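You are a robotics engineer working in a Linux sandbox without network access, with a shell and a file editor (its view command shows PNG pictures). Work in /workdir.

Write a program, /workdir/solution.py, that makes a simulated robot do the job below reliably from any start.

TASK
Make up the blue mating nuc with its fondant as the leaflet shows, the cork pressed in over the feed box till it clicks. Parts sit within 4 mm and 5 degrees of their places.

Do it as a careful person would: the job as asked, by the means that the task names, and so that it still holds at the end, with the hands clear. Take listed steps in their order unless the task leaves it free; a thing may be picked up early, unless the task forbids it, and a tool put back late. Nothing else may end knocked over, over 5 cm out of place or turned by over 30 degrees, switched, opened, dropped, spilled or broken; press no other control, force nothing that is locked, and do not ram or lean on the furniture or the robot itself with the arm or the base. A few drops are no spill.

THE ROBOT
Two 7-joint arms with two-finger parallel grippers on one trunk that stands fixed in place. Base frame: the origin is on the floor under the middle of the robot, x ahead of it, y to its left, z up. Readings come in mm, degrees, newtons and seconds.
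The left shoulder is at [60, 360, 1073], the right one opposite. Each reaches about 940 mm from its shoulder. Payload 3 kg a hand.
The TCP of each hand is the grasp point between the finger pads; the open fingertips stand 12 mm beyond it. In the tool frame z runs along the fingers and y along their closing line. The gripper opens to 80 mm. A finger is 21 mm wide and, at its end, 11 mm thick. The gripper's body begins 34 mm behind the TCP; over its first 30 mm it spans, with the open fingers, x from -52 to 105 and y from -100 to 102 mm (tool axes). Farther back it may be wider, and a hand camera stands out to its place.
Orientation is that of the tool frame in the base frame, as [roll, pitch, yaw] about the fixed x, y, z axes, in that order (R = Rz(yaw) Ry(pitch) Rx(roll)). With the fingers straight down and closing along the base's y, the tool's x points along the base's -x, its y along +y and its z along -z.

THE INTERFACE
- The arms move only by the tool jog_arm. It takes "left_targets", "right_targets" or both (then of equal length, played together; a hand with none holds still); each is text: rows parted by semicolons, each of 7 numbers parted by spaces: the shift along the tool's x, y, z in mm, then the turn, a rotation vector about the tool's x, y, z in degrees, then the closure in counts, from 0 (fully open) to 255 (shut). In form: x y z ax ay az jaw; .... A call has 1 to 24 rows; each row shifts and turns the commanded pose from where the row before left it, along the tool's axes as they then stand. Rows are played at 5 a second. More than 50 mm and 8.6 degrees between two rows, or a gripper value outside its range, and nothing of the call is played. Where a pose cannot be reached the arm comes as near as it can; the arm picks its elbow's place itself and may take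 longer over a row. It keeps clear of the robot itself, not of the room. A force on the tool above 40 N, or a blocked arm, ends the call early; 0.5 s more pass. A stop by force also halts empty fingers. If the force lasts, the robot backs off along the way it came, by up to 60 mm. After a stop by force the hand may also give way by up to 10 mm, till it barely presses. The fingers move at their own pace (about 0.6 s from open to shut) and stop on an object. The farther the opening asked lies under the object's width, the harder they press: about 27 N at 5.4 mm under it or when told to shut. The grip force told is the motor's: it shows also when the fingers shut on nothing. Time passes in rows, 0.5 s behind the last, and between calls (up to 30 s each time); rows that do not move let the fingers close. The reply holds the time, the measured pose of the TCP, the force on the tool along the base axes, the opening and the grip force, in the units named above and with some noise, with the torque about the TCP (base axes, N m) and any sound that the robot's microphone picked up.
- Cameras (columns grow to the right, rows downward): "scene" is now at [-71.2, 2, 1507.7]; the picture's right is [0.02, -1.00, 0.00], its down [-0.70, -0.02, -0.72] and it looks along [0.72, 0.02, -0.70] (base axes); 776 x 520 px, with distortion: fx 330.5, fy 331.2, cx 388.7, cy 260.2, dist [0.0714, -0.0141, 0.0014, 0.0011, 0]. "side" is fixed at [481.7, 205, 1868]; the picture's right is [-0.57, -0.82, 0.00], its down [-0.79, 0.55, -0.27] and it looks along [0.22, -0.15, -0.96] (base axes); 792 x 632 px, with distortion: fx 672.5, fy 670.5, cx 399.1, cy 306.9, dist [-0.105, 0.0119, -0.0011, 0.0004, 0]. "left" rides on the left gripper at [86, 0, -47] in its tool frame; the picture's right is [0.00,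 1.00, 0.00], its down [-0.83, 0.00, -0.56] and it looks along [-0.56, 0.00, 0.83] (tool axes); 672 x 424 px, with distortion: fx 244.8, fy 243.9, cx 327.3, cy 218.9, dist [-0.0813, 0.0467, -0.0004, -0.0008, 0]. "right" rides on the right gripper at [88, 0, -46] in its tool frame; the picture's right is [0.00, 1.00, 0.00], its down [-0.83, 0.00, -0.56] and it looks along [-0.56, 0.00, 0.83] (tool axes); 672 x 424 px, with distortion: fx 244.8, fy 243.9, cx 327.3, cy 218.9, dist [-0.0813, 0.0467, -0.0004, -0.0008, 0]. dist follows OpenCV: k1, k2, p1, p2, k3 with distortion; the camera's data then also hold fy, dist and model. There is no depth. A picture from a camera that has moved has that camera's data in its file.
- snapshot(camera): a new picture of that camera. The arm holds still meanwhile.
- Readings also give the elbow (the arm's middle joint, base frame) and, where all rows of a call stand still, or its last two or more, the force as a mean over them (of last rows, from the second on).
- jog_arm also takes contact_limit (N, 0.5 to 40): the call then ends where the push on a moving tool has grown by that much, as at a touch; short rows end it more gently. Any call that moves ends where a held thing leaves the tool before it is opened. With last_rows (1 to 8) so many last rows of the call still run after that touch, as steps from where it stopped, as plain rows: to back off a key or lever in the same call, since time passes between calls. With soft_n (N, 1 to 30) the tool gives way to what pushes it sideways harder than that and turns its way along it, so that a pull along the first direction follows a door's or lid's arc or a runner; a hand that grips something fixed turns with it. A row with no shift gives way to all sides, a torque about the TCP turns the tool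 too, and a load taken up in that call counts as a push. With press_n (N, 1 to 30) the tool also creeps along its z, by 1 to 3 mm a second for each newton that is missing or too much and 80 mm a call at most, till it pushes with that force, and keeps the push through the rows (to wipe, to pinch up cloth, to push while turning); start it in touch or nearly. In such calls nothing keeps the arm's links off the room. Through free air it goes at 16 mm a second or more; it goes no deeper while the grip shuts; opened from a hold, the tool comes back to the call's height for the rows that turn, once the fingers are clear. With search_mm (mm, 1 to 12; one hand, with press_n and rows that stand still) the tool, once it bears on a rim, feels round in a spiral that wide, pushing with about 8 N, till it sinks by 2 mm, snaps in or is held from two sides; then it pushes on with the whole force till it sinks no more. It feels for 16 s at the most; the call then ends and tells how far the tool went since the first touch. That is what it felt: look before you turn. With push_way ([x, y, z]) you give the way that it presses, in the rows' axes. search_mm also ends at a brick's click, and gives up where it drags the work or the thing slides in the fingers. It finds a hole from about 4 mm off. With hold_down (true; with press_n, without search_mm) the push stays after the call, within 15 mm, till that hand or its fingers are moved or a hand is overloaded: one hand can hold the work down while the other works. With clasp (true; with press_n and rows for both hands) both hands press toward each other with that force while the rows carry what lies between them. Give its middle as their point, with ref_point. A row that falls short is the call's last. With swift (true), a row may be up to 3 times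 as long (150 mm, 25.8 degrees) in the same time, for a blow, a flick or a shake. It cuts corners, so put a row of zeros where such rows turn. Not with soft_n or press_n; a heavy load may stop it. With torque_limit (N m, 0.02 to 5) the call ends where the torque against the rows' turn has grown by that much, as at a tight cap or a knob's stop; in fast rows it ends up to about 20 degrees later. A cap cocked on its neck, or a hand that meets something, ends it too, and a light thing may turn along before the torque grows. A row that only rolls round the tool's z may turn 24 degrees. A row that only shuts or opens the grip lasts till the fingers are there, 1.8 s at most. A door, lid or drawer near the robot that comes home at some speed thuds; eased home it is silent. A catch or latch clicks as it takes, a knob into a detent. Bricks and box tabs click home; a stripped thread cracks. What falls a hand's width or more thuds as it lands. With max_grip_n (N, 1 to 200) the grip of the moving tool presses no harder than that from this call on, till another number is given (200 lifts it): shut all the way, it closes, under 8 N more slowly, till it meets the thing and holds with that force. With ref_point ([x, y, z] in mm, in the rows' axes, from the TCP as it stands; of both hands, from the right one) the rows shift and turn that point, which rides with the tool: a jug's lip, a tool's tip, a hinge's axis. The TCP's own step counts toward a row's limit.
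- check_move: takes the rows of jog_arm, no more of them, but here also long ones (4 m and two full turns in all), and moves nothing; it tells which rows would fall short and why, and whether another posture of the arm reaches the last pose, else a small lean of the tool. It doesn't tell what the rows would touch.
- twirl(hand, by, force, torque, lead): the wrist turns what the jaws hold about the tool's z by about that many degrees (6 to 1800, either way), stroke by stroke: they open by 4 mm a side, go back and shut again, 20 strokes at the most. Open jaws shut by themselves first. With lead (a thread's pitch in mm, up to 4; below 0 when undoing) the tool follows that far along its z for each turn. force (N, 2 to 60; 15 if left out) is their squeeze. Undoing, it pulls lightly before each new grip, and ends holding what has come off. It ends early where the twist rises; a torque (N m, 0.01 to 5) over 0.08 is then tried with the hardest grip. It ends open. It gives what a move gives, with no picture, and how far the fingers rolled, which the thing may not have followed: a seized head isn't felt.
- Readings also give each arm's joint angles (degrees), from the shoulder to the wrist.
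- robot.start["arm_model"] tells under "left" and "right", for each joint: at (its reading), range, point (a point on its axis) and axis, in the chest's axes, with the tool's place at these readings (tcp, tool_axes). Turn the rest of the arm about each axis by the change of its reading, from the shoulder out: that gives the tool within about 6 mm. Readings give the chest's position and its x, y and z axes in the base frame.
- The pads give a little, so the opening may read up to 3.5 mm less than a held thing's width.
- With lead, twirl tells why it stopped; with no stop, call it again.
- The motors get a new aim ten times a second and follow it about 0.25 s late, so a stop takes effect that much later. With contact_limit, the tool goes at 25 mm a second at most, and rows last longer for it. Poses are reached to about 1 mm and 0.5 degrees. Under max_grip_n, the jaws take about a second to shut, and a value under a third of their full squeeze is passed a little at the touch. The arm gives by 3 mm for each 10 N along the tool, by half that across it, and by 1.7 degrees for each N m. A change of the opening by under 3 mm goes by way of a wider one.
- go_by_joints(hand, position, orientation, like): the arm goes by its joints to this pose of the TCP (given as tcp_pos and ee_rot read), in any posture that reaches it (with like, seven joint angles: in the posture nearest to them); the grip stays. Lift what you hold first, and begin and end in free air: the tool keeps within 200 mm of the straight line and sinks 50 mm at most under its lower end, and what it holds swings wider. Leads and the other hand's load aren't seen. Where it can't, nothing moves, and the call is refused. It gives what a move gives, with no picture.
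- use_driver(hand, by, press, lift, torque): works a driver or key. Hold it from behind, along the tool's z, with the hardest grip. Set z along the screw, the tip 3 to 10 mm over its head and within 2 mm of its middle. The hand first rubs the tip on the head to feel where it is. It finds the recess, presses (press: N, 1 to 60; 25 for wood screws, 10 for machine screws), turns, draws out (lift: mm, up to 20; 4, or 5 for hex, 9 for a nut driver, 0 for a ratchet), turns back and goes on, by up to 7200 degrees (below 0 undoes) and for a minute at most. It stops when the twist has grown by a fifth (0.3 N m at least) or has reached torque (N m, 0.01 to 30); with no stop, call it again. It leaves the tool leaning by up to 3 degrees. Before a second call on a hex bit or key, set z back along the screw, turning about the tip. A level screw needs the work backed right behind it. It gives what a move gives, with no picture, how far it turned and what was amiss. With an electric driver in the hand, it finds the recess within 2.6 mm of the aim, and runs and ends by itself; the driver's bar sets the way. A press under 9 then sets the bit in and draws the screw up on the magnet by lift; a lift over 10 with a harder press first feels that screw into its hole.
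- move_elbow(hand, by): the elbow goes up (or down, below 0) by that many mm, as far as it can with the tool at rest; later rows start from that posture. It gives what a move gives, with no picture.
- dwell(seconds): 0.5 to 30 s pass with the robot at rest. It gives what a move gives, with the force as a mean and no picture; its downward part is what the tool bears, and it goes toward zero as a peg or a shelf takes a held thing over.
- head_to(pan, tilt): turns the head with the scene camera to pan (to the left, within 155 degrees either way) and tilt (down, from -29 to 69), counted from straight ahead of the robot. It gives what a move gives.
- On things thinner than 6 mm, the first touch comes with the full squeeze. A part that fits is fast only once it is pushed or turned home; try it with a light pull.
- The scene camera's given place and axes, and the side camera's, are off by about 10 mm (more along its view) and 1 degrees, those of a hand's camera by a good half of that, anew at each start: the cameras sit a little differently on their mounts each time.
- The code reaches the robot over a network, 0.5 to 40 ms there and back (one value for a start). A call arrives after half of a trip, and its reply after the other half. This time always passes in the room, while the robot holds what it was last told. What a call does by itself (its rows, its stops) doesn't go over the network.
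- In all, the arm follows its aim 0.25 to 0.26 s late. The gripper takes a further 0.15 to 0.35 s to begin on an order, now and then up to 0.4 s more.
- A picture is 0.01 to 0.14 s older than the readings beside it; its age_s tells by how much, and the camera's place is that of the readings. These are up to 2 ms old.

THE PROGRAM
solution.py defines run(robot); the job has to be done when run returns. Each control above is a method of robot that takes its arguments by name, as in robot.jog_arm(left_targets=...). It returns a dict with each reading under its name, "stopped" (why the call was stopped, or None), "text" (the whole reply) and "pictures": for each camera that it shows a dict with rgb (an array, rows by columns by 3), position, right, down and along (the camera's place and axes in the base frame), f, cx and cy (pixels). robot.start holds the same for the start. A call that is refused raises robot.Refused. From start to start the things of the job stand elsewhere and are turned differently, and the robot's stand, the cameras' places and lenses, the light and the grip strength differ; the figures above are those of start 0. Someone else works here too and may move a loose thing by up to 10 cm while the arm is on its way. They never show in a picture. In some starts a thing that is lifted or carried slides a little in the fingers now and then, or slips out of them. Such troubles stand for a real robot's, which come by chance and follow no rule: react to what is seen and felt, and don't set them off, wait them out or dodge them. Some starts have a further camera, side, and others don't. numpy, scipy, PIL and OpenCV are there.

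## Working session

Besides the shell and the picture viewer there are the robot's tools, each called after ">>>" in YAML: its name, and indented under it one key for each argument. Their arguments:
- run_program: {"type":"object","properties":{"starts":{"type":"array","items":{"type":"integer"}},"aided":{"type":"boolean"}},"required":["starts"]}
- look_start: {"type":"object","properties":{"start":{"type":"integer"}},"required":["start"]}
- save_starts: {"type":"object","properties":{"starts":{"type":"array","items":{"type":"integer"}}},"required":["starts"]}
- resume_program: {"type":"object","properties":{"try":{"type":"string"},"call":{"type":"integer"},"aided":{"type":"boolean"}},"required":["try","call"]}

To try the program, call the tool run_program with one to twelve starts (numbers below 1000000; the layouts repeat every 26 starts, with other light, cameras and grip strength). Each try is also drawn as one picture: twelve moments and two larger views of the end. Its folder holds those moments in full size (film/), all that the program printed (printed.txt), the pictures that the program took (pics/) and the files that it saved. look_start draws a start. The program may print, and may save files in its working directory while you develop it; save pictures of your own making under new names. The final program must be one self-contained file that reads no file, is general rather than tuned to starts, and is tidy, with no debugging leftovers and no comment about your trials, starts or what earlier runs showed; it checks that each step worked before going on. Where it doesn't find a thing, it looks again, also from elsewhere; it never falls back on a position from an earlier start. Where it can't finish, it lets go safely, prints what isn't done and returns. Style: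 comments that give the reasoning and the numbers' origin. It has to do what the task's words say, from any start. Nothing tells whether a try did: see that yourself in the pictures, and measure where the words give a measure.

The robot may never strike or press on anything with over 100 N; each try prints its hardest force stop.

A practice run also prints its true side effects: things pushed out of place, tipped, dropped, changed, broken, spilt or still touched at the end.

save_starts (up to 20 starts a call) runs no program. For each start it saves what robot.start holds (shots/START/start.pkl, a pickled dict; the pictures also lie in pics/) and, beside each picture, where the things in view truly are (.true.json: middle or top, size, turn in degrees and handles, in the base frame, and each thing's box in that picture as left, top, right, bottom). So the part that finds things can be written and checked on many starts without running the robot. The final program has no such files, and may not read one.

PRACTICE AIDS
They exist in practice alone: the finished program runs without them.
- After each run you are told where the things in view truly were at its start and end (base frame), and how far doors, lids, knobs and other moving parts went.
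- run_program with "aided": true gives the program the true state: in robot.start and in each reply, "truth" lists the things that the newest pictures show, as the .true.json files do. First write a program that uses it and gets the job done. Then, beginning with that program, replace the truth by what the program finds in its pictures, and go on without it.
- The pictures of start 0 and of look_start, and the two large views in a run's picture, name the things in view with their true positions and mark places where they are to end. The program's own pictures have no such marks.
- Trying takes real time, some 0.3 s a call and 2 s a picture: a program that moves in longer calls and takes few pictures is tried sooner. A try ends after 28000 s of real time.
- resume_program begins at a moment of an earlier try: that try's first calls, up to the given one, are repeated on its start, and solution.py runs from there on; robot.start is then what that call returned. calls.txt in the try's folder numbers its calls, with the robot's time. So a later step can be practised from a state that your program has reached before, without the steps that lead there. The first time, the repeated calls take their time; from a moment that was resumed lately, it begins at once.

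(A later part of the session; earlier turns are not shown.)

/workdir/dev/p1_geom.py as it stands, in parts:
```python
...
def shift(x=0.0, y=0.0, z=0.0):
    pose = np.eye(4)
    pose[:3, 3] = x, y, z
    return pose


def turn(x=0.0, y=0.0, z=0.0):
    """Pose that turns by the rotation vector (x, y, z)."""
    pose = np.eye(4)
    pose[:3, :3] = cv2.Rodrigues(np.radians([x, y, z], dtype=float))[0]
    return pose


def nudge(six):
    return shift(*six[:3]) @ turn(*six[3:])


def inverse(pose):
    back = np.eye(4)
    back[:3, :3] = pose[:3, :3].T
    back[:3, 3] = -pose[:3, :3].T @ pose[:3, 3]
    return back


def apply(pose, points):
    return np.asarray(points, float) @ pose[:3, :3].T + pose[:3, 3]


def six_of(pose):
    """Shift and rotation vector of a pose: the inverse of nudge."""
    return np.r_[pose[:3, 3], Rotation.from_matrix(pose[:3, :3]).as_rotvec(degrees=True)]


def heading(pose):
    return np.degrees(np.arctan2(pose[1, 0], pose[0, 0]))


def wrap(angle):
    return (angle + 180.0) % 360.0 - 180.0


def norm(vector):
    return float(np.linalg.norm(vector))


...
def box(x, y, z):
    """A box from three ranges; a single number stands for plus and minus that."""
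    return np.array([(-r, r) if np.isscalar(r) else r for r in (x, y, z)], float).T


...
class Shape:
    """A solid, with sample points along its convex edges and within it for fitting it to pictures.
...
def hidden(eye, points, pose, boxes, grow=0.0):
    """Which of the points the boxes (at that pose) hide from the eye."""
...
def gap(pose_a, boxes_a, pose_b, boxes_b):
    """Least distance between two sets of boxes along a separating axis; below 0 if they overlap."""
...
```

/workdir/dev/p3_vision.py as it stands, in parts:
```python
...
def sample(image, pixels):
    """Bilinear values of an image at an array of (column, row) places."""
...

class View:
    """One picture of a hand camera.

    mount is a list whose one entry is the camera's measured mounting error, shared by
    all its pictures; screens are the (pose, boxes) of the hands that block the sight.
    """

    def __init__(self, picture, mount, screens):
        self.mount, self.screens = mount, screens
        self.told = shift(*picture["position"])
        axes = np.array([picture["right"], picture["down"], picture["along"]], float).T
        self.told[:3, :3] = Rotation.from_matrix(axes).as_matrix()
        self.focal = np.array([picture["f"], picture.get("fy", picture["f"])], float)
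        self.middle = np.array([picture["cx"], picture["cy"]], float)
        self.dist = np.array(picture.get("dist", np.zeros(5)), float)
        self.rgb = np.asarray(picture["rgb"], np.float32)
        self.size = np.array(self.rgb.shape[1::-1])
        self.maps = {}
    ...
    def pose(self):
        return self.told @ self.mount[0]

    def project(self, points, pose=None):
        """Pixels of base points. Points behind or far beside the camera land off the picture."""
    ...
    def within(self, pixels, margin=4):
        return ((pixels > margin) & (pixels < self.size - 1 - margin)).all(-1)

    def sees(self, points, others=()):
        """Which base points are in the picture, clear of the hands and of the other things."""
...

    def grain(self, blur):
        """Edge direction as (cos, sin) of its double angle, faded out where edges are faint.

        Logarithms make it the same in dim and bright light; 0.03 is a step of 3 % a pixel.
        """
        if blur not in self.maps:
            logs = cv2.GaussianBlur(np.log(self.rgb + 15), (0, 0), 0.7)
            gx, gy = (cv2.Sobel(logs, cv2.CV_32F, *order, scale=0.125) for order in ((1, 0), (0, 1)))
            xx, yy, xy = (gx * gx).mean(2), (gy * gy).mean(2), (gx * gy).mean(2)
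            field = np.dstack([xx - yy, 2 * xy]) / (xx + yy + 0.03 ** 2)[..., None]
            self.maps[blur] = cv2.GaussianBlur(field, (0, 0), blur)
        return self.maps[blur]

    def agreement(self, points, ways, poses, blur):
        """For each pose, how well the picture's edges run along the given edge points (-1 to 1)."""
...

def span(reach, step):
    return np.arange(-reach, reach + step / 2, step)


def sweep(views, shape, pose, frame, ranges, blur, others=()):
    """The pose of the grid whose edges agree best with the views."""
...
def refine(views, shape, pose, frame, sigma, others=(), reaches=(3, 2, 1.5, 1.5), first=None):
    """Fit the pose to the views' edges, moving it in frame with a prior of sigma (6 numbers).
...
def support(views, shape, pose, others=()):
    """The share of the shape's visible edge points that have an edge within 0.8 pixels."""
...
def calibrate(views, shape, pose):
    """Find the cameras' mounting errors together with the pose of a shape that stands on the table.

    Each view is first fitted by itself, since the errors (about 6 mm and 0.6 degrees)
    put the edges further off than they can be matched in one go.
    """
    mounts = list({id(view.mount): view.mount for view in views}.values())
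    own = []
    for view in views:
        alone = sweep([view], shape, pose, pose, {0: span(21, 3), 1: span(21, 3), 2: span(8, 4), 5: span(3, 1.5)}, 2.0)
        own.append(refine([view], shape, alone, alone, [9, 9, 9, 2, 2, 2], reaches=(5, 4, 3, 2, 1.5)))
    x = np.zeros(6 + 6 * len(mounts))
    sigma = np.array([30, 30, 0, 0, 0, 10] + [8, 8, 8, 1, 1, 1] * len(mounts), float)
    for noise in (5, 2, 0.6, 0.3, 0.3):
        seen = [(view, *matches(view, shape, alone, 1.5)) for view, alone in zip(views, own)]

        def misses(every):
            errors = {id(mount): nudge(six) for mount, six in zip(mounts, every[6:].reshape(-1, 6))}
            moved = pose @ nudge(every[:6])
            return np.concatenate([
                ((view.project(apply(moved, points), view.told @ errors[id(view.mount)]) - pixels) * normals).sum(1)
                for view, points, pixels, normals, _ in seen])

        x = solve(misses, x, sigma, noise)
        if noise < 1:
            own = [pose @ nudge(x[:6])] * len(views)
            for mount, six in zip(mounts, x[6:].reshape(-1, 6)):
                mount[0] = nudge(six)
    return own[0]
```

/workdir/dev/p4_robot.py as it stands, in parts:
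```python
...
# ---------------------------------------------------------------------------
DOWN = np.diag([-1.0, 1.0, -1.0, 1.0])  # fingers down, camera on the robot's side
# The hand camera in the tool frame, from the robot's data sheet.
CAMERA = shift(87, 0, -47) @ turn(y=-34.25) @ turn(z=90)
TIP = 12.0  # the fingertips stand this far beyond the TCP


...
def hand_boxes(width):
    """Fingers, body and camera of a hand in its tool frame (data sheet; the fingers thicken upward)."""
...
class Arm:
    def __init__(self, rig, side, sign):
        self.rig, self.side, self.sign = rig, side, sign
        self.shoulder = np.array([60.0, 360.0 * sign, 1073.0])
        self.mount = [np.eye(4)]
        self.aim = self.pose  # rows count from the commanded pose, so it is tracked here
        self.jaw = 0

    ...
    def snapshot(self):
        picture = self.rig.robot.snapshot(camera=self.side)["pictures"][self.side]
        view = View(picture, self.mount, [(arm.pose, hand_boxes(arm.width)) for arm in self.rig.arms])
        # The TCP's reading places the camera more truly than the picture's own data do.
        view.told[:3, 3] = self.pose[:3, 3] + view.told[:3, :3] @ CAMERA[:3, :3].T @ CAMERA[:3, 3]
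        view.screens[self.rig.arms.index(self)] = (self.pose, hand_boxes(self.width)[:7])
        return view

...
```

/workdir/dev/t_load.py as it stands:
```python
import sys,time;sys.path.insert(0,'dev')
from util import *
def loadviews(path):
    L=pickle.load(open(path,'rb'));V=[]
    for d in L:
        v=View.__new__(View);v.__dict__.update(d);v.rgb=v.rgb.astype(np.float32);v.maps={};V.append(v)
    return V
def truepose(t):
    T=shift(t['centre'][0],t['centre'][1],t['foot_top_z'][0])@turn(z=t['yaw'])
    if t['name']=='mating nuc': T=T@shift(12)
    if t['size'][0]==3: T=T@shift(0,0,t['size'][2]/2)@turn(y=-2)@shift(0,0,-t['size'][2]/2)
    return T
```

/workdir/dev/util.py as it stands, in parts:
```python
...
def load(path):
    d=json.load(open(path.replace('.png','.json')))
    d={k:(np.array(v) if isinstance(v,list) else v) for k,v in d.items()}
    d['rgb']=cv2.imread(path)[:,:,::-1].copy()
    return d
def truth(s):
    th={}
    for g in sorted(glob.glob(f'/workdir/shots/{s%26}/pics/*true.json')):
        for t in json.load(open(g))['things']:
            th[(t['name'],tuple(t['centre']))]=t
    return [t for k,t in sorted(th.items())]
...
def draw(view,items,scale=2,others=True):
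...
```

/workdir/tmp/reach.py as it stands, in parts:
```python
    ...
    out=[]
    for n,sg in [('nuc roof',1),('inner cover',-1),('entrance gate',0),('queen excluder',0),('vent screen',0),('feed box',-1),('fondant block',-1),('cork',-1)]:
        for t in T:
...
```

```bash
cd /workdir; cat > dev/p2_parts.py <<'E'
# ---------------------------------------------------------------------------
# The kit. Sizes are measured on the parts; each has its origin under its middle.
# ---------------------------------------------------------------------------
TABLE = 740.0  # height of the bench
RIM = 120.0  # height of the nuc's walls
DOWN = np.diag([-1.0, 1.0, -1.0, 1.0])  # the tool with its fingers down
TIP = 12.0  # the fingertips stand this far beyond the TCP

# Places along the nuc, whose x runs from the landing board to the vent.
GATE_X, EXCLUDER_X, FEED_X, VENT_X = -114.0, 32.2, 69.7, 114.0
FRAME_XS = -87.0, -54.0, -21.0, 12.0
HOLE_X = 70.0  # the cork's hole in the inner cover
SLOT_XS = -55.0, 0.0, 55.0  # the slots of the block that holds the three plates


def slot(x, half_width, half_length, floor):
    return box((x - half_width, x + half_width), half_length, (floor, 200))


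NUC = Shape([box(123, 71, (0, RIM))],
            [slot(0, 105, 55, 10), slot(GATE_X, 2.2, 29.2, 8), slot(VENT_X, 2.2, 39.2, 50),
             slot(EXCLUDER_X, 2.2, 60, 10), slot(GATE_X, 10, 15, 104), slot(VENT_X, 10, 15, 104),
             *(slot(x, 11.2, 64.3, 110) for x in FRAME_XS)],
            plain=[box((-147, -123), 30, (0, 12))])
BLOCK = Shape([box(85, 45, (0, 26))], [slot(x, 2.2, 46, 6) for x in SLOT_XS])
STAND = Shape([box(90, 66, (0, 112))],
              [slot(0, 91, 54, 20), slot(0, 78, 54, -1), *(slot(x, 11, 67, 108) for x in (-67.5, -22.5, 22.5, 67.5))])
GATE = Shape([box(1.5, 28, (0, 110))], step=2.0)
VENT = Shape([box(1.5, 38, (0, 68))], step=2.0)
EXCLUDER = Shape([box(1.5, 59, (0, 106))], step=3.0)
FEED_BOX = Shape([box(34, 54, (0, 100))], [slot(0, 31.5, 51.5, 2.5)])
FONDANT = Shape([box(26, 21, (0, 86))], step=3.0)
FRAME = Shape([box(10, 63, (84, 94))], plain=[box(6, 52, (0, 84))], step=3.0)
COVER = Shape([box(123, 71, (0, 21))], [slot(0, 113, 61, 5)], rings=[(HOLE_X, 0, 5, 12)])
ROOF = Shape([box(131, 79, (0, 36))], plain=[box(46, 10, (36, 58))])
CORK = Shape(rings=[(0, 0, 20, 17)], plain=[box(16, 6, (5, 20)), box(6, 16, (5, 20)), box(12, 12, (0, 20))])

# Colours as ranges of hue, saturation and brightness, all taken against the grey bench.
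BLUE = (188, 218), (0.28, 1), (0.25, 9)
RED = (-10, 14), (0.45, 1), (0.3, 9)
YELLOW = (37, 52), (0.52, 1), (0.4, 9)
ORANGE = (13, 32), (0.6, 1), (0.4, 9)
PINE = (28, 42), (0.27, 0.62), (0.7, 9)
TAN = (21, 32), (0.4, 0.66), (0.5, 9)
BROWN = (14, 35), (0.26, 0.72), (0.2, 1.3)
WHITE = (10, 70), (0.035, 0.3), (0.9, 9)
BLACK = (-180, 180), (0, 0.6), (0, 0.6)


class Grip:
    """A way to pinch a part: the tool's pose in the part's frame, the width held, and a price for its drawbacks."""

    def __init__(self, pose, width, price):
        self.pose, self.width, self.price = pose, width, price


def pinches(point, across, width, most_lean, price=0.0):
    """Grips from above with the fingertips at point, closing along the heading across.

    The hand may lean about its closing line, which keeps the pads flat on the part.
    """
    return [Grip(shift(*point) @ turn(z=across + half) @ DOWN @ turn(y=lean) @ shift(z=-TIP), width, price + abs(lean) / 10)
            for half in (90, -90) for lean in span(most_lean, 5)]


def plate_grips(shape):
    """Pinches on a plate's top edge, 11 mm deep; toward an end they are easier to reach but less balanced."""
    end = shape.size[1] / 2 - 13
    return [grip for y in np.linspace(-end, end, 5)
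            for grip in pinches((0, y, shape.size[2] - 11), 0, 3, 50, abs(y) / 10)]


class Thing:
    """A thing on the bench. Its pose is None while it is not known.

    lift is its height over the bench as it is laid out; a half turn leaves it the same unless it is sided.
    """

    def __init__(self, name, shape, colour, grips=(), lift=0.0, sided=False):
        self.name, self.shape, self.colour, self.grips, self.lift = name, shape, colour, grips, lift
        self.twins = [np.eye(4)] if sided else [np.eye(4), turn(z=180)]
        self.pose = None


class Kit:
    def __init__(self):
        self.nuc = Thing("nuc", NUC, BLUE, sided=True)
        self.block = Thing("slotted block", BLOCK, BROWN)
        self.stand = Thing("frame stand", STAND, BROWN)
        self.gate = Thing("entrance gate", GATE, RED, plate_grips(GATE), lift=6)
        self.vent = Thing("vent screen", VENT, BLACK, plate_grips(VENT), lift=6)
        self.excluder = Thing("queen excluder", EXCLUDER, YELLOW, plate_grips(EXCLUDER), lift=6)
        # The fingers find no room beside what goes into the nuc, so they take only its top 7 to 10 mm.
        self.feed_box = Thing("feed box", FEED_BOX, ORANGE, pinches((0, 0, 90), 0, 68, 30))
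        self.fondant = [Thing("fondant block", FONDANT, WHITE,
                              pinches((0, 0, 76), 0, 52, 35) + pinches((0, 0, 76), 90, 42, 35)) for _ in range(2)]
        self.frames = [Thing("comb frame", FRAME, PINE, pinches((0, 0, 87), 0, 20, 20), lift=24) for _ in range(4)]
        rims = [((x, y, 7.5), 90, 1 + abs(x) / 30) for x in (-40, 0, 40) for y in (-66, 66)]
        rims += [((x, 0, 7.5), 0, 4) for x in (-118, 118)]
        self.cover = Thing("inner cover", COVER, PINE, sided=True,
                           grips=[grip for point, across, price in rims for grip in pinches(point, across, 10, 35, price)])
        self.cork = Thing("cork", CORK, TAN, [grip for across in range(0, 180, 15)
                                              for grip in pinches((0, 0, 9), across, 34, 40)])
        self.cork.twins = [turn(z=angle) for angle in range(0, 360, 30)]
        self.roof = Thing("roof", ROOF, WHITE, [grip for z, price in ((41, 0), (47, 1))
                                                for grip in pinches((0, 0, z), 90, 20, 30, price)])
        # The most conspicuous come first: what is found helps to rule out look-alikes.
        self.things = [self.nuc, self.roof, self.cover, *self.frames, self.stand, self.feed_box, *self.fondant,
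                       self.excluder, self.gate, self.block, self.vent, self.cork]

    def around(self, *but):
        """The (pose, boxes) of all known things but the given ones."""
        return [(thing.pose, thing.shape.boxes) for thing in self.things if thing.pose is not None and thing not in but]
E
python3 - <<'E'
s=open('/workdir/dev/p3_vision.py').read()
sp='''def span(reach, step):
    return np.arange(-reach, reach + step / 2, step)


'''
s=s.replace(sp,'')
g=open('/workdir/dev/p1_geom.py').read()
g=g.replace('''def norm(vector):''',sp+'''def norm(vector):''')
open('/workdir/dev/p1_geom.py','w').write(g)
s=s.replace('''class View:
    """One picture of a hand camera.

    mount is a list whose one entry is the camera's measured mounting error, shared by
    all its pictures; screens are the (pose, boxes) of the hands that block the sight.
    """

    def __init__(self, picture, mount, screens):
        self.mount, self.screens = mount, screens
''','''class Camera:
    """What is learnt about a hand camera: its mounting error, and the colour that it gives the grey bench."""

    def __init__(self):
        self.error = np.eye(4)
        self.grey = None


class View:
    """One picture of a hand camera; screens are the (pose, boxes) of the hands that block the sight."""

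    def __init__(self, picture, camera, screens):
        self.camera, self.screens = camera, screens
''').replace("return self.told @ self.mount[0]","return self.told @ self.camera.error")
s=s.replace('''    def grain(self, blur):''','''    def bench_colour(self):
        """The commonest colour on the bench's plane."""
        grid = np.array(list(itertools.product(range(560, 1000, 20), range(-500, 500, 20), [TABLE])))
        colours = sample(cv2.GaussianBlur(self.rgb, (0, 0), 1.5), self.project(grid[self.sees(grid)]))
        casts = np.log(colours[:, ::2] + 1) - np.log(colours[:, 1:2] + 1)
        alike = np.linalg.norm(casts[:, None] - casts, axis=2) < 0.025
        return np.median(colours[alike[alike.sum(1).argmax()]], 0)

    def tint(self, colour):
        """1 where the picture has that colour, else 0."""
        if colour not in self.maps:
            hsv = cv2.cvtColor(cv2.GaussianBlur(self.rgb, (0, 0), 0.7) / self.camera.grey, cv2.COLOR_RGB2HSV)
            hsv[..., 0] = colour[0][0] + (hsv[..., 0] - colour[0][0]) % 360
            low, high = np.array(colour).T
            self.maps[colour] = ((hsv >= low) & (hsv <= high)).all(2).astype(np.float32)
        return self.maps[colour]

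    def coloured(self, colour, points):
        pixels = self.project(points)
        return sample(self.tint(colour), pixels) * self.within(pixels, 0)

    def grain(self, blur):''')
s=s.replace("mounts = list({id(view.mount): view.mount for view in views}.values())","cameras = list(dict.fromkeys(view.camera for view in views))")
s=s.replace("len(mounts)","len(cameras)").replace("errors = {id(mount): nudge(six) for mount, six in zip(mounts, every[6:].reshape(-1, 6))}","errors = {camera: nudge(six) for camera, six in zip(cameras, every[6:].reshape(-1, 6))}")
s=s.replace("errors[id(view.mount)]","errors[view.camera]").replace('''            for mount, six in zip(mounts, x[6:].reshape(-1, 6)):
                mount[0] = nudge(six)''','''            for camera, six in zip(cameras, x[6:].reshape(-1, 6)):
                camera.error = nudge(six)''')
s+='''

def credit(views, thing, pose, others):
    """How well the views bear out the thing at that pose, by its edges and its colour (0 to 1)."""
    core = apply(pose, thing.shape.core)
    tints = np.concatenate([view.coloured(thing.colour, core)[view.sees(core, others)] for view in views])
    # With under a sixth of it in sight a thing counts as less and less seen.
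    colour = tints.sum() / max(len(tints), len(core) / 6)
    return min(1.0, colour / 0.8) * support(views, thing.shape, pose, others)


def proposals(view, thing, rest, centre, reach, count):
    """The likeliest poses of the thing within reach of centre; rest is its pose but for place and heading."""
    shape = thing.shape
    grid = np.array(list(itertools.product(centre[0] + span(reach[0], 6), centre[1] + span(reach[1], 6), [0.0])))
    core = apply(rest, shape.core[np.linspace(0, len(shape.core) - 1, 24).astype(int)])
    # First by colour alone, with the points spun round so that the heading does not matter.
    spun = np.array([apply(turn(z=137.5 * k), point) for k, point in enumerate(core)])
    share = view.coloured(thing.colour, grid[:, None] + spun).mean(1)
    best = np.argsort(-share)[:2500]
    grid = grid[best[share[best] > 0.08]]
    # Then for each heading, in steps that move a corner by 10 mm.
    step = min(10.0, np.degrees(20 / norm(shape.size[:2])))
    poses = []
    for yaw in np.arange(0, 360 / len(thing.twins), step):
        share = view.coloured(thing.colour, grid[:, None] + apply(turn(z=yaw), core)).mean(1)
        poses += [(s, *place, yaw) for s, place in zip(share[share > 0.45], grid[share > 0.45])]
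    if not poses:
        return []
    found = np.array(sorted(poses, reverse=True)[:12000])
    poses = np.tile(np.eye(4), (len(found), 1, 1))
    poses[:, :3, :3] = Rotation.from_euler("z", found[:, 4], degrees=True).as_matrix()
    poses[:, :3, 3] = found[:, 1:4]
    poses = poses @ rest
    # Last by the edges that show from most sides, blurred by half a step of the grid.
    top = apply(rest, shape.middle)
    eyes = [top + [250 * x, 250 * y, 400] for x in (-1, 1) for y in (-1, 1)]
    hid = sum(hidden(eye, apply(rest, shape.points), rest, shape.boxes, grow=-0.2).astype(int) for eye in eyes)
    shown = np.flatnonzero(hid <= 1)
    shown = shown[::len(shown) // 70 + 1]
    blur = float(np.clip(round(3 * view.focal[0] / (view.pose[2, 3] - top[2])), 2, 6))
    score = found[:, 0] * view.agreement(shape.points[shown], shape.ways[shown], poses, blur)
    chosen = []
    while len(chosen) < count and score.max() > 0:
        best = score.argmax()
        chosen.append(poses[best])
        score[(np.linalg.norm(found[:, 1:3] - found[best, 1:3], axis=1) < 16)
              & (np.abs(wrap((found[:, 4] - found[best, 4]) * len(thing.twins))) < 30 * len(thing.twins))] = 0
    return chosen


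def settle_fit(views, thing, pose, others, reach=4.0):
    """Fit a thing that rests within about reach mm of pose."""
    shape = thing.shape
    frame = shift(*pose[:3, 3]) @ turn(z=heading(pose))
    swing = 0.0 if shape is CORK else min(6.0, np.degrees(2 * reach / norm(shape.size[:2])))
    ranges = {0: span(reach, reach / 3), 1: span(reach, reach / 3), 5: np.linspace(-swing, swing, 5)}
    first = sweep(views, shape, pose, frame, ranges, 1.2, others)
    # What stands in a slot or hangs in a notch can also lean a little.
    lean = 1.5 if thing.lift else 0.0
    return refine(views, shape, first, frame, [3, 3, 0.4, lean / 3, lean, swing], others)


def search(views, thing, others, centre, reach, rests=None):
    """The best borne-out pose of the thing within reach of centre, and its credit."""
    best = None, 0.0
    for view, rest in itertools.product(views, rests or [shift(z=TABLE + thing.lift)]):
        for pose in proposals(view, thing, rest, centre, reach, 8):
            # Two things cannot be in one place; 5 mm allow for the coarse fit.
            if any(gap(pose, thing.shape.boxes, *other) < -7 for other in others):
                continue
            pose = settle_fit([view], thing, pose, others)
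            worth = credit([view], thing, pose, others)
            if worth > best[1]:
                best = pose, worth
        if best[1] > 0.75:
            break
    return best
'''
open('/workdir/dev/p3_vision.py','w').write(s)
r=open('/workdir/dev/p4_robot.py').read()
r=r.replace('''DOWN = np.diag([-1.0, 1.0, -1.0, 1.0])  # fingers down, camera on the robot's side
''','').replace('''TIP = 12.0  # the fingertips stand this far beyond the TCP
''','').replace("self.mount = [np.eye(4)]","self.camera = Camera()").replace("View(picture, self.mount,","View(picture, self.camera,")
open('/workdir/dev/p4_robot.py','w').write(r)
E
cat > tmp/t.py <<'E'
exec(open('dev/t_load.py').read())
for f in ['p1_geom','p2_parts','p3_vision']: exec(open(f'dev/{f}.py').read())
CAL=pickle.load(open('tmp/cal008.pkl','rb'))
for s in map(int,sys.argv[1:]):
    V=loadviews(f'runs/008_start{s}/log.pkl');T=truth(s)
    cams={'left':Camera(),'right':Camera()}
    for v in V: v.camera=cams[v.side]
    for v in V[:2]: v.camera.grey=v.bench_colour()
    kit=Kit();t0=time.time()
    p,w=search(V[:2],kit.nuc,[],(760,0),(260,720))
    TN=[truepose(t) for t in T if t['name']=='mating nuc'][0]
    out=['raw nuc %s %.2f'%(six_of(inverse(TN)@p)[[0,1,5]].round(0),w)]
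    kit.nuc.pose=CAL[s][0];cams['left'].error,cams['right'].error=CAL[s][1:]
    for th in kit.things[1:]:
        t1=time.time()
        p,w=search(V,th,kit.around(th),(760,0),(260,720)); th.pose=p
        c=[truepose(t) for t in T if th.name in t['name']]
        if p is None or not c: out.append('%s %.2f ?'%(th.name[-5:],w)); continue
        e=min((six_of(inverse(q)@p@tw) for q in c for tw in th.twins),key=lambda e:norm(e[:3])+abs(e[5]))
        bad=norm(e[:3])>2.5 or (abs(e[5])>2 and th is not kit.cork)
        out.append('%s %.2f%s'%(th.name[-5:],w,' BAD %s'%e.round(1) if bad else '')+(' %.0fs'%(time.time()-t1) if time.time()-t1>2.5 else ''))
    print(s,'%.0fs'%(time.time()-t0),' | '.join(out))
E
python3 tmp/t.py 1 2 3 8 > tmp/o1 & python3 tmp/t.py 9 10 18 22; wait; cat tmp/o1
```

```text
9 35s raw nuc [-3. -2.  0.] 0.88 | roof 0.86 | cover 0.89 | frame 1.00 | frame 0.99 BAD [-3.3  0.6 -0.1  0.1  1.8 -0.4] | frame 0.76 | frame 0.92 BAD [-1.3  2.5 -0.   0.1  0.4 -0.6] 7s | stand 0.76 | d box 0.95 | block 0.76 BAD [-3.6 -0.6 -0.3  0.   0.  -0.7] | block 0.80 | luder 0.85 BAD [-4.2 -2.3  0.  -1.   1.8 -0.7] |  gate 0.97 BAD [-3.2 -0.1  0.   0.2  1.2 -0.3] | block 0.83 3s | creen 0.84 6s | cork 0.90
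10 43s raw nuc [1. 6. 1.] 0.85 | roof 0.88 | cover 0.93 | frame 0.99 | frame 0.84 | frame 0.84 BAD [-3.2  0.4  0.   0.1  1.8 -0.2] | frame 0.99 6s | stand 0.71 BAD [-4.  -0.5 -0.   0.   0.  -0. ] 8s | d box 0.94 | block 0.87 BAD [ 1.1  2.2 -0.1  0.   0.  -4.5] 4s | block 0.86 BAD [ 2.2 -0.4  0.1  0.   0.  -2.2] 3s | luder 0.86 |  gate 0.80 BAD [12.2  5.4 -0.4  0.8  2.8 13.1] | block 0.35 BAD [ 363.1 -563.4   -0.1    0.     0.   -22.1] 7s | creen 0.77 BAD [-7.4  3.7  0.4  0.1  6.1  0.2] | cork 1.00
18 46s raw nuc [ 5.  1. -0.] 0.68 | roof 0.82 | cover 0.98 BAD [-1.9 -2.  -0.9  0.   0.   0. ] | frame 1.00 | frame 0.99 | frame 0.99 BAD [ 2.8 -0.4  0.2 -0.1 -2.4 -0.2] | frame 0.77 BAD [328.5 156.9  -0.    0.5   0.5 -74.1] | stand 0.66 ? | d box 0.95 | block 0.72 BAD [-0.   2.3 -0.1  0.   0.   3.9] 8s | block 0.69 BAD [-344.2 -239.8    0.1    0.     0.    78.9] 7s | luder 0.96 |  gate 0.79 BAD [-2.9 10.4  0.1  0.3 -0.  -0.7] | block 0.85 ? | creen 0.92 BAD [-2.5  0.5  0.   0.2  2.1  1.1] | cork 1.00
22 29s raw nuc [-2. -0.  1.] 0.85 | roof 0.88 | cover 0.84 | frame 0.97 | frame 0.97 | frame 0.88 | frame 0.87 3s | stand 0.80 | d box 1.00 | block 0.94 BAD [-0.9  3.3 -0.1  0.   0.  -2.3] 4s | block 0.70 6s | luder 0.80 |  gate 0.81 BAD [ 2.6  2.1  0.   0.9 -1.6  0.2] | block 0.85 | creen 0.98 BAD [-202.9 -320.2    7.     0.1    1.6    3.9] | cork 0.97
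1 27s raw nuc [4. 2. 0.] 0.90 | roof 0.97 | cover 0.98 | frame 1.00 BAD [-2.6 -0.1 -0.1 -0.1  1.7  0.1] | frame 1.00 | frame 0.76 | frame 0.76 BAD [385.2 118.   -0.   -0.9   0.7  88.2] 4s | stand 0.76 | d box 0.94 | block 0.76 BAD [ 0.6 -1.  -0.1  0.   0.  -4.1] | block 0.76 3s | luder 0.86 |  gate 0.99 BAD [-3.7 -0.1  0.   0.1  1.8 -0.7] | block 0.85 ? | creen 0.89 | cork 0.95
2 28s raw nuc [-3. -1.  0.] 0.86 | roof 0.90 | cover 0.97 4s | frame 1.00 | frame 1.00 BAD [ 2.5  0.1  0.1  0.1 -1.4 -0.3] | frame 0.79 | frame 0.97 6s | stand 0.76 | d box 0.98 | block 0.91 | block 0.85 | luder 0.79 BAD [-3.5  1.   0.1  0.1  2.3 -0.3] |  gate 0.84 | block 0.86 ? | creen 0.92 | cork 0.88
3 45s raw nuc [2. 2. 0.] 0.82 | roof 0.84 | cover 0.79 4s | frame 1.00 | frame 0.99 BAD [-4.4 -0.  -0.  -0.   2.2  0.2] | frame 0.98 BAD [ 3.8  0.3 -0.   0.  -2.4  0.1] | frame 0.79 BAD [455.7  90.3   0.2   0.5   1.1 -10.5] 3s | stand 0.46 8s | d box 0.99 | block 0.91 | block 0.69 BAD [ -3.9   2.6  -0.1   0.    0.  -81.1] 7s | luder 0.80 BAD [-2.9  0.7 -0.   0.2  1.2 -0.1] |  gate 0.80 | block 0.78 | creen 0.82 7s | cork 1.00
8 43s raw nuc [-6.  3. -0.] 0.84 | roof 0.92 | cover 0.96 4s | frame 0.97 | frame 0.95 | frame 0.83 | frame 0.83 BAD [397.5 177.7  -0.1   0.    1.5   5.8] 3s | stand 0.81 | d box 0.99 | block 0.88 4s | block 0.69 BAD [ -0.4 -40.9  -0.3   0.    0.    1. ] 5s | luder 0.78 BAD [-5.6  3.1  0.2  0.5  2.9 -0.5] |  gate 0.80 BAD [17.4  5.1 -0.5  0.2  2.1  3.8] | block 0.50 ? | creen 0.90 | cork 1.00
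```

```bash
cd /workdir; cat > tmp/t.py <<'E'
exec(open('dev/t_load.py').read())
for f in ['p1_geom','p2_parts','p3_vision']: exec(open(f'dev/{f}.py').read())
exec(open('dev/p4_robot.py').read())
LOG=pickle.load(open('runs/007_start0/log.pkl','rb'))
cams={'left':Camera(),'right':Camera()}
V=[View(p,cams[s],[(T,hand_boxes(w)[:7])]) for s,p,T,w in LOG]
for (s,p,T,w),v in zip(LOG,V): v.told[:3,3]=T[:3,3]+v.told[:3,:3]@CAMERA[:3,:3].T@CAMERA[:3,3]
cams['right'].error=nudge([3.4,8.33,3.72,.39,-.31,-.4]);cams['left'].error=nudge([2.02,3.17,-8.86,.05,.15,.23])
cams['right'].grey=V[3].bench_colour();cams['left'].grey=V[14].bench_colour()
def crop(v,c,r,items,s=3):
    im=draw(v,items,s); im=np.clip(im*1.2,0,255).astype(np.uint8); u=(v.project(np.array(c,float))*s).astype(int)
    im=cv2.copyMakeBorder(im,r,r,r,r,0); return im[u[1]:u[1]+2*r,u[0]:u[0]+2*r]
E
cp tmp/t.py dev/t_cal0.py; cat >> tmp/t.py <<'E'
kit=Kit()
F=[refine([V[i] for i in (8,9,10)],FONDANT,T,T,[3,3,0,0,0,2]) for T in (shift(618,-368,740)@turn(z=-164),shift(645,-286,740)@turn(z=-120))]
for f in F: print(six_of(f),[support([V[i]],FONDANT,f) for i in (3,8,9,10)])
it=[(FONDANT,f) for f in F]
cv2.imwrite('tmp/a.png',np.vstack([np.hstack([crop(V[9],[630,-330,800],330,it,2.6),crop(V[10],[630,-330,800],330,it,3)]),np.hstack([crop(V[8],[703,-150,750],330,[(CORK,shift(703,-150,740))],10),crop(V[10],[630,-330,800],330,[],3)])]))
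E
python3 tmp/t.py
```

```text
[ 617.27 -367.88  740.     -0.     -0.   -163.03] [np.float64(0.5722222222222222), np.float64(0.5944444444444444), np.float64(0.5111111111111111), np.float64(0.0)]
[ 644.7  -286.51  740.     -0.     -0.   -119.55] [np.float64(0.7352941176470589), np.float64(0.6388888888888888), np.float64(0.6555555555555556), np.float64(0.7472527472527473)]Traceback (most recent call last):
  File "/workdir/tmp/t.py", line 17, in <module>
    cv2.imwrite('tmp/a.png',np.vstack([np.hstack([crop(V[9],[630,-330,800],330,it,2.6),crop(V[10],[630,-330,800],330,it,3)]),np.hstack([crop(V[8],[703,-150,750],330,[(CORK,shift(703,-150,740))],10),crop(V[10],[630,-330,800],330,[],3)])]))
                                       ~~~~~~~~~^^^^^^^^^^^^^^^^^^^^^^^^^^^^^^^^^^^^^^^^^^^^^^^^^^^^^^^^^^^^^^^^^^^^^^^^^^^^
    return _nx.concatenate(arrs, 1, dtype=dtype, casting=casting)
           ~~~~~~~~~~~~~~~^^^^^^^^^^^^^^^^^^^^^^^^^^^^^^^^^^^^^^^
ValueError: all the input array dimensions except for the concatenation axis must match exactly, but along dimension 0, the array at index 0 has size 660 and the array at index 1 has size 0
```

View /workdir/tmp/a.png

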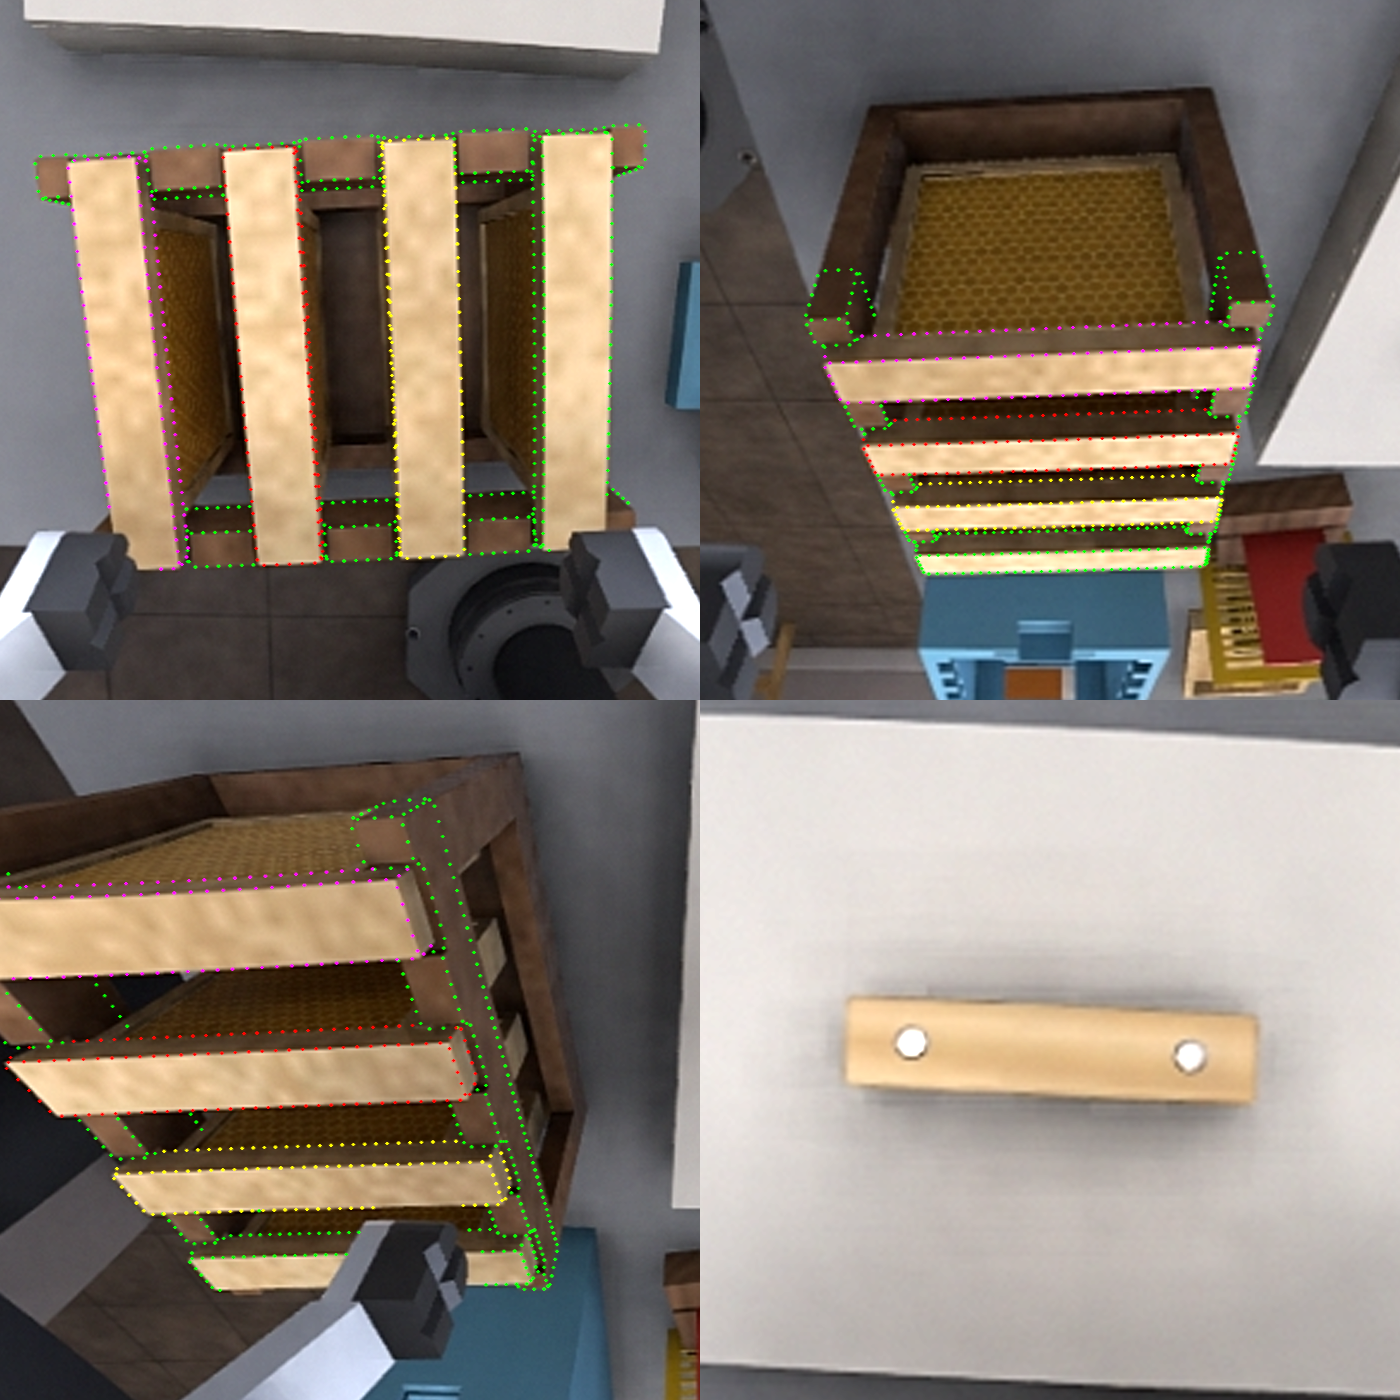

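```bash
cd /workdir; sed -i 's/^cv2.imwrite.*/cv2.imwrite("tmp\/a.png",np.hstack([crop(V[9],[630,-330,800],230,it,2.4),crop(V[8],[645,-286,800],230,it,4),crop(V[8],[703,-150,750],230,[(CORK,shift(703,-150,740))],8)]))/' tmp/t.py; python3 tmp/t.py >/dev/null
```

```text
(no output)
```

View /workdir/tmp/a.png

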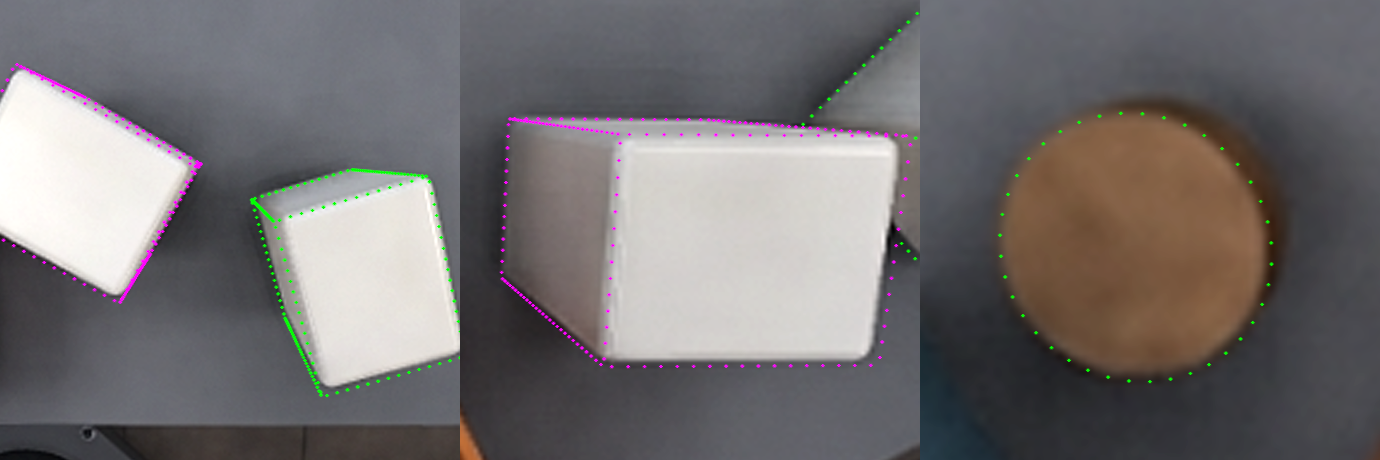

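```bash
cd /workdir; python3 - <<'E'
s=open('dev/p2_parts.py').read()
s=s.replace('''FONDANT = Shape([box(26, 21, (0, 86))], step=3.0)''','''FONDANT = Shape([box(25.2, 20.2, (0.3, 85.2))], step=3.0)  # 52 x 42 x 86; its rounded edges show 0.8 further in''')
s=s.replace('''SLOT_XS = -55.0, 0.0, 55.0  # the slots of the block that holds the three plates
''','''SLOT_XS = -55.0, 0.0, 55.0  # the slots of the block that holds the three plates
NOTCH_XS = -67.5, -22.5, 22.5, 67.5  # the notches of the stand that holds the frames
''').replace("for x in (-67.5, -22.5, 22.5, 67.5))])","for x in NOTCH_XS)])")
s=s.replace('''    lift is its height over the bench as it is laid out; a half turn leaves it the same unless it is sided.
    """

    def __init__(self, name, shape, colour, grips=(), lift=0.0, sided=False):
        self.name, self.shape, self.colour, self.grips, self.lift = name, shape, colour, grips, lift
        self.twins = [np.eye(4)] if sided else [np.eye(4), turn(z=180)]
        self.pose = None
''','''    Some are laid out in a holder, at one of its berths. twins are the turns that leave it the same.
    """

    def __init__(self, name, shape, colour, grips=(), holder=None, berths=(), twins=2):
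        self.name, self.shape, self.colour, self.grips = name, shape, colour, grips
        self.holder, self.berths = holder, berths
        self.twins = [turn(z=360 * k / twins) for k in range(twins)]
        self.pose = None
        self.placed = False
''')
s=s.replace('BLUE, sided=True)','BLUE, twins=1)').replace('PINE, sided=True,','PINE, twins=1,')
s=s.replace('''        self.gate = Thing''','''        slots, notches = [shift(x, 0, 6) for x in SLOT_XS], [shift(x, 0, 24) for x in NOTCH_XS]
        self.gate = Thing''').replace(', lift=6)',', self.block, slots)').replace(', lift=24) for _ in range(4)]',', self.stand, notches)\n                       for _ in range(4)]')
s=s.replace('''        self.cork = Thing("cork", CORK, TAN, [grip for across in range(0, 180, 15)
                                              for grip in pinches((0, 0, 9), across, 34, 40)])
        self.cork.twins = [turn(z=angle) for angle in range(0, 360, 30)]
''','''        self.cork = Thing("cork", CORK, TAN, twins=12,
                          grips=[grip for across in range(0, 180, 15) for grip in pinches((0, 0, 9), across, 34, 40)])
''')
s=s.replace('''[self.nuc, self.roof, self.cover, *self.frames, self.stand, self.feed_box, *self.fondant,
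                       self.excluder, self.gate, self.block, self.vent, self.cork]''','''[self.nuc, self.roof, self.cover, self.frames[0], self.stand, *self.frames[1:], self.feed_box,
                       self.excluder, self.block, self.gate, self.vent, *self.fondant, self.cork]''')
open('dev/p2_parts.py','w').write(s)

s=open('dev/p3_vision.py').read()
s=s[:s.index('def settle_fit')]
s=s.replace('''    def coloured(self, colour, points):
        pixels = self.project(points)
        return sample(self.tint(colour), pixels) * self.within(pixels, 0)
''','''    def values(self, image, points):
        """What an image of this view holds at base points; 0 outside it."""
        pixels = self.project(points)
        return sample(image, pixels) * self.within(pixels, 0)

    def without(self, image, things):
        """A copy of an image of this view with those things blanked out."""
        image = image.copy()
        for thing in things:
            corners = apply(thing.pose, list(itertools.product(*thing.shape.bounds.T)))
            if thing.shape is FRAME:
                corners = apply(thing.pose, FRAME.points)
            cv2.fillConvexPoly(image, cv2.convexHull(self.project(corners).round().astype(np.int32)), 0)
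        return image
''').replace("view.coloured(thing.colour, core)[","view.values(view.tint(thing.colour), core)[").replace("view.coloured(thing.colour, ","view.values(tint, ")
s=s.replace('''def proposals(view, thing, rest, centre, reach, count):
    """The likeliest poses of the thing within reach of centre; rest is its pose but for place and heading."""
    shape = thing.shape
''','''def proposals(view, tint, thing, rest, centre, reach, count):
    """The likeliest poses of the thing within reach of centre.

    tint marks its colour in the view; rest is its pose but for place and heading.
    """
    shape = thing.shape
''')
s+='''def fit_resting(views, thing, pose, others, reach=4.0):
    """Fit a thing that rests within about reach mm of pose."""
    shape = thing.shape
    frame = shift(*pose[:3, 3]) @ turn(z=heading(pose))
    swing = 0.0 if shape is CORK else min(6.0, np.degrees(2 * reach / norm(shape.size[:2])))
    lean = 2.0 if shape.size[0] < 4 else 0.0  # a plate leans that far in its slot
    ranges = {0: span(reach, reach / 3), 1: span(reach, reach / 3), 4: np.unique([-lean, 0, lean]),
              5: np.unique(np.linspace(-swing, swing, 5))}
    first = sweep(views, shape, pose, frame, ranges, 1.2, others)
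    return refine(views, shape, first, frame, [3, 3, 0.3, 0, lean / 2, swing], others)
'''
open('dev/p3_vision.py','w').write(s)
E
cat > dev/p5_find.py <<'E'
# ---------------------------------------------------------------------------
# Finding the things
# ---------------------------------------------------------------------------
BENCH = (760.0, 0.0), (260.0, 720.0)  # middle and half size of the part of the bench that the arms reach
SEEN = 0.5  # the credit from which a thing counts as seen; true fits get 0.65 to 1


def upright(pose):
    return shift(*pose[:3, 3]) @ turn(z=heading(pose))


def best_fit(views, thing, poses, others, coarse=None):
    """The best of these rough poses once fitted, and its credit. coarse is a view to fit it to first."""
    best = None, 0.0
    for pose in poses:
        # Two things cannot be in one place; 7 mm allow for the pose being rough.
        if all(gap(pose, thing.shape.boxes, *other) > -7 for other in others):
            if coarse:
                pose = fit_resting([coarse], thing, pose, others)
            pose = fit_resting(views, thing, pose, others)
            worth = credit(views, thing, pose, others)
            if worth > best[1]:
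                best = pose, worth
    return best


def hints(kit, thing):
    """Where a thing may be, going by its holder or by what it holds."""
    poses = []
    if thing.holder and thing.holder.pose is not None:
        poses += [thing.holder.pose @ berth for berth in thing.berths]
    for held in kit.things:
        if held.holder is thing and held.pose is not None and not held.placed:
            return [upright(held.pose) @ inverse(berth) for berth in held.berths]
    return poses


def find(kit, thing, views, region=BENCH):
    """Look for a thing in the views: where it was, where others suggest, then anywhere in the region."""
    others = kit.around(thing)
    best = None, 0.0
    for poses in ([upright(thing.pose)] if thing.pose is not None else [], hints(kit, thing)):
        best = max(best, best_fit(views, thing, poses, others), key=lambda fit: fit[1])
        if best[1] > SEEN + 0.1:
            return best
    alike = [other for other in kit.things if other.colour == thing.colour and other is not thing and other.pose is not None]
    rest = shift(z=TABLE + (thing.berths[0][2, 3] if thing.berths else 0))
    for view in views:
        poses = proposals(view, view.without(view.tint(thing.colour), alike), thing, rest, *region, 5)
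        best = max(best, best_fit(views, thing, poses, others, view), key=lambda fit: fit[1])
        if best[1] > SEEN + 0.2:
            break
    return best
E
cat > tmp/t.py <<'E'
exec(open('dev/t_load.py').read())
for f in ['p1_geom','p2_parts','p3_vision','p5_find']: exec(open(f'dev/{f}.py').read())
CAL=pickle.load(open('tmp/cal008.pkl','rb'))
for s in map(int,sys.argv[1:]):
    V=loadviews(f'runs/008_start{s}/log.pkl');T=truth(s)
    cams={'left':Camera(),'right':Camera()}
    for v in V: v.camera=cams[v.side]
    for v in V[:2]: v.camera.grey=v.bench_colour()
    kit=Kit();t0=time.time();out=[]
    kit.nuc.pose=CAL[s][0];cams['left'].error,cams['right'].error=CAL[s][1:]
    for th in kit.things[1:]:
        t1=time.time()
        p,w=find(kit,th,V[:2]); th.pose=p if w>SEEN else None
        c=[truepose(t) for t in T if th.name in t['name']]
        if p is None or not c: out.append('%s %.2f ?'%(th.name[:3],w)); continue
        e=min((six_of(inverse(q)@p@tw) for q in c for tw in th.twins),key=lambda e:norm(e[:3])+abs(e[5]))
        bad=norm(e[:3])>2.5 or (abs(e[5])>2 and th is not kit.cork)
        out.append('%s %.2f%s'%(th.name[:3],w,' BAD %s'%e.round(1) if bad else '')+(' %.0fs'%(time.time()-t1) if time.time()-t1>2.5 else ''))
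    print(s,'%.0fs'%(time.time()-t0),' | '.join(out))
E
cp tmp/t.py dev/t_find.py; python3 tmp/t.py 1 2 3 8 > tmp/o1 & python3 tmp/t.py 9 10 18 22; wait; cat tmp/o1
```

```text
9 21s roo 0.81 | inn 0.92 3s | com 1.00 | fra 0.43 4s | com 0.97 | com 0.77 | com 0.70 | fee 0.95 | que 0.85 | slo 0.71 | ent 0.92 | ven 0.88 | fon 0.87 | fon 0.86 3s | cor 0.90
10 25s roo 0.82 3s | inn 0.93 3s | com 0.99 | fra 0.45 4s | com 0.83 | com 0.76 | com 0.71 | fee 0.97 | que 0.81 | slo 0.73 | ent 0.85 | ven 0.78 | fon 0.93 3s | fon 0.92 3s | cor 0.77 BAD [612.2 447.   -0.    0.    0.   13. ]
18 37s roo 0.68 5s | inn 0.91 4s | com 1.00 | fra 0.27 ? | com 0.99 | com 0.87 | com 0.72 | fee 0.80 | que 0.81 | slo 0.84 ? | ent 0.86 | ven 0.77 | fon 0.84 5s | fon 0.53 BAD [ -57.9 -977.9   -0.     0.     0.     1.4] 5s | cor 1.00
22 31s roo 0.88 3s | inn 0.80 5s | com 0.97 | fra 0.56 6s | com 0.98 | com 0.89 | com 0.73 | fee 0.89 | que 0.79 BAD [ 5.3  1.   0.1  0.1 -3.2  0.2] | slo 0.79 | ent 0.90 | ven 0.81 | fon 0.89 4s | fon 0.78 4s | cor 0.76
1 19s roo 0.89 | inn 0.99 3s | com 1.00 | fra 0.50 3s | com 0.99 | com 0.76 | com 0.68 | fee 0.81 | que 0.89 | slo 0.74 ? | ent 0.88 | ven 0.86 | fon 0.91 | fon 0.90 3s | cor 0.84
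2 29s roo 0.91 3s | inn 0.97 7s | com 1.00 | fra 0.49 3s | com 0.99 | com 0.87 | com 0.68 | fee 0.98 | que 0.81 | slo 0.83 ? | ent 0.92 | ven 0.90 | fon 0.98 3s | fon 0.94 3s | cor 0.85
3 42s roo 0.81 3s | inn 0.79 6s | com 1.00 | fra 0.39 7s | com 0.97 | com 0.92 | com 0.69 | fee 0.65 | que 0.75 3s | slo 0.72 | ent 0.74 | ven 0.71 BAD [-3.9 -0.6 -0.2 -0.   2.6 -0.8] | fon 0.94 5s | fon 0.89 5s | cor 1.00
8 34s roo 0.85 3s | inn 0.96 7s | com 0.94 | fra 0.55 6s | com 0.95 | com 0.88 | com 0.75 | fee 0.99 | que 0.76 | slo 0.77 ? | ent 0.84 | ven 0.86 | fon 0.99 4s | fon 0.86 4s | cor 1.00
```

```bash
cd /workdir; sed -i 's/self.frames\[0\], self.stand, \*self.frames\[1:\], self.feed_box/*self.frames, self.stand, self.feed_box/' dev/p2_parts.py; sed -i 's/if best\[1\] > SEEN + 0.2:/if best[1] > 0.85:/' dev/p5_find.py
cat >> tmp/t.py <<'E'
    v=V[1]
    ims=[v.rgb.astype(np.uint8)[:,:,::-1]]+[cv2.cvtColor((v.tint(c)*255).astype(np.uint8),cv2.COLOR_GRAY2BGR) for c in (WHITE,TAN,BLACK)]
    cv2.imwrite('tmp/a.png',np.vstack([np.hstack(ims[:2]),np.hstack(ims[2:])]))
E
python3 -m cProfile -s tottime tmp/t.py 18 | head -22 | cut -c1-260
```

```text
18 36s roo 0.68 5s | inn 0.91 4s | com 1.00 | com 0.99 | com 0.87 | com 0.72 | fra 0.72 ? | fee 0.80 4s | que 0.81 5s | slo 0.84 ? | ent 0.86 | ven 0.77 | fon 0.84 4s | fon 0.53 BAD [ -57.9 -977.9   -0.     0.     0.     1.4] 4s | cor 1.00
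         1765830 function calls (1751152 primitive calls) in 38.809 seconds

   Ordered by: internal time

   ncalls  tottime  percall  cumtime  percall filename:lineno(function)
    10243    8.627    0.001   13.030    0.001 <string>:40(project)
    79389    6.941    0.000    6.941    0.000 {method 'reduce' of 'numpy.ufunc' objects}
    17342    3.699    0.000   10.089    0.001 <string>:138(hidden)
    54687    3.419    0.000    3.464    0.000 <string>:37(apply)
      242    1.738    0.007    8.564    0.035 <string>:115(agreement)
       18    1.703    0.095   14.408    0.800 <string>:267(proposals)
     3991    1.227    0.000    1.227    0.000 {remap}
     2511    0.730    0.000    1.910    0.001 <string>:53(within)
    28759    0.645    0.000    0.978    0.000 <string>:30(inverse)
    10243    0.570    0.000    0.597    0.000 shape_base.py:380(stack)
     2343    0.566    0.000    0.567    0.000 {built-in method builtins.sorted}
     1624    0.493    0.000   11.130    0.007 <string>:56(sees)
     2066    0.468    0.000    0.468    0.000 {built-in method numpy.array}
     1034    0.468    0.000    1.994    0.002 <string>:125(edges)
    10261    0.459    0.000    0.460    0.000 _methods.py:98(_clip)
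    51266    0.376    0.000    0.521    0.000 _twodim_base_impl.py:176(eye)
```

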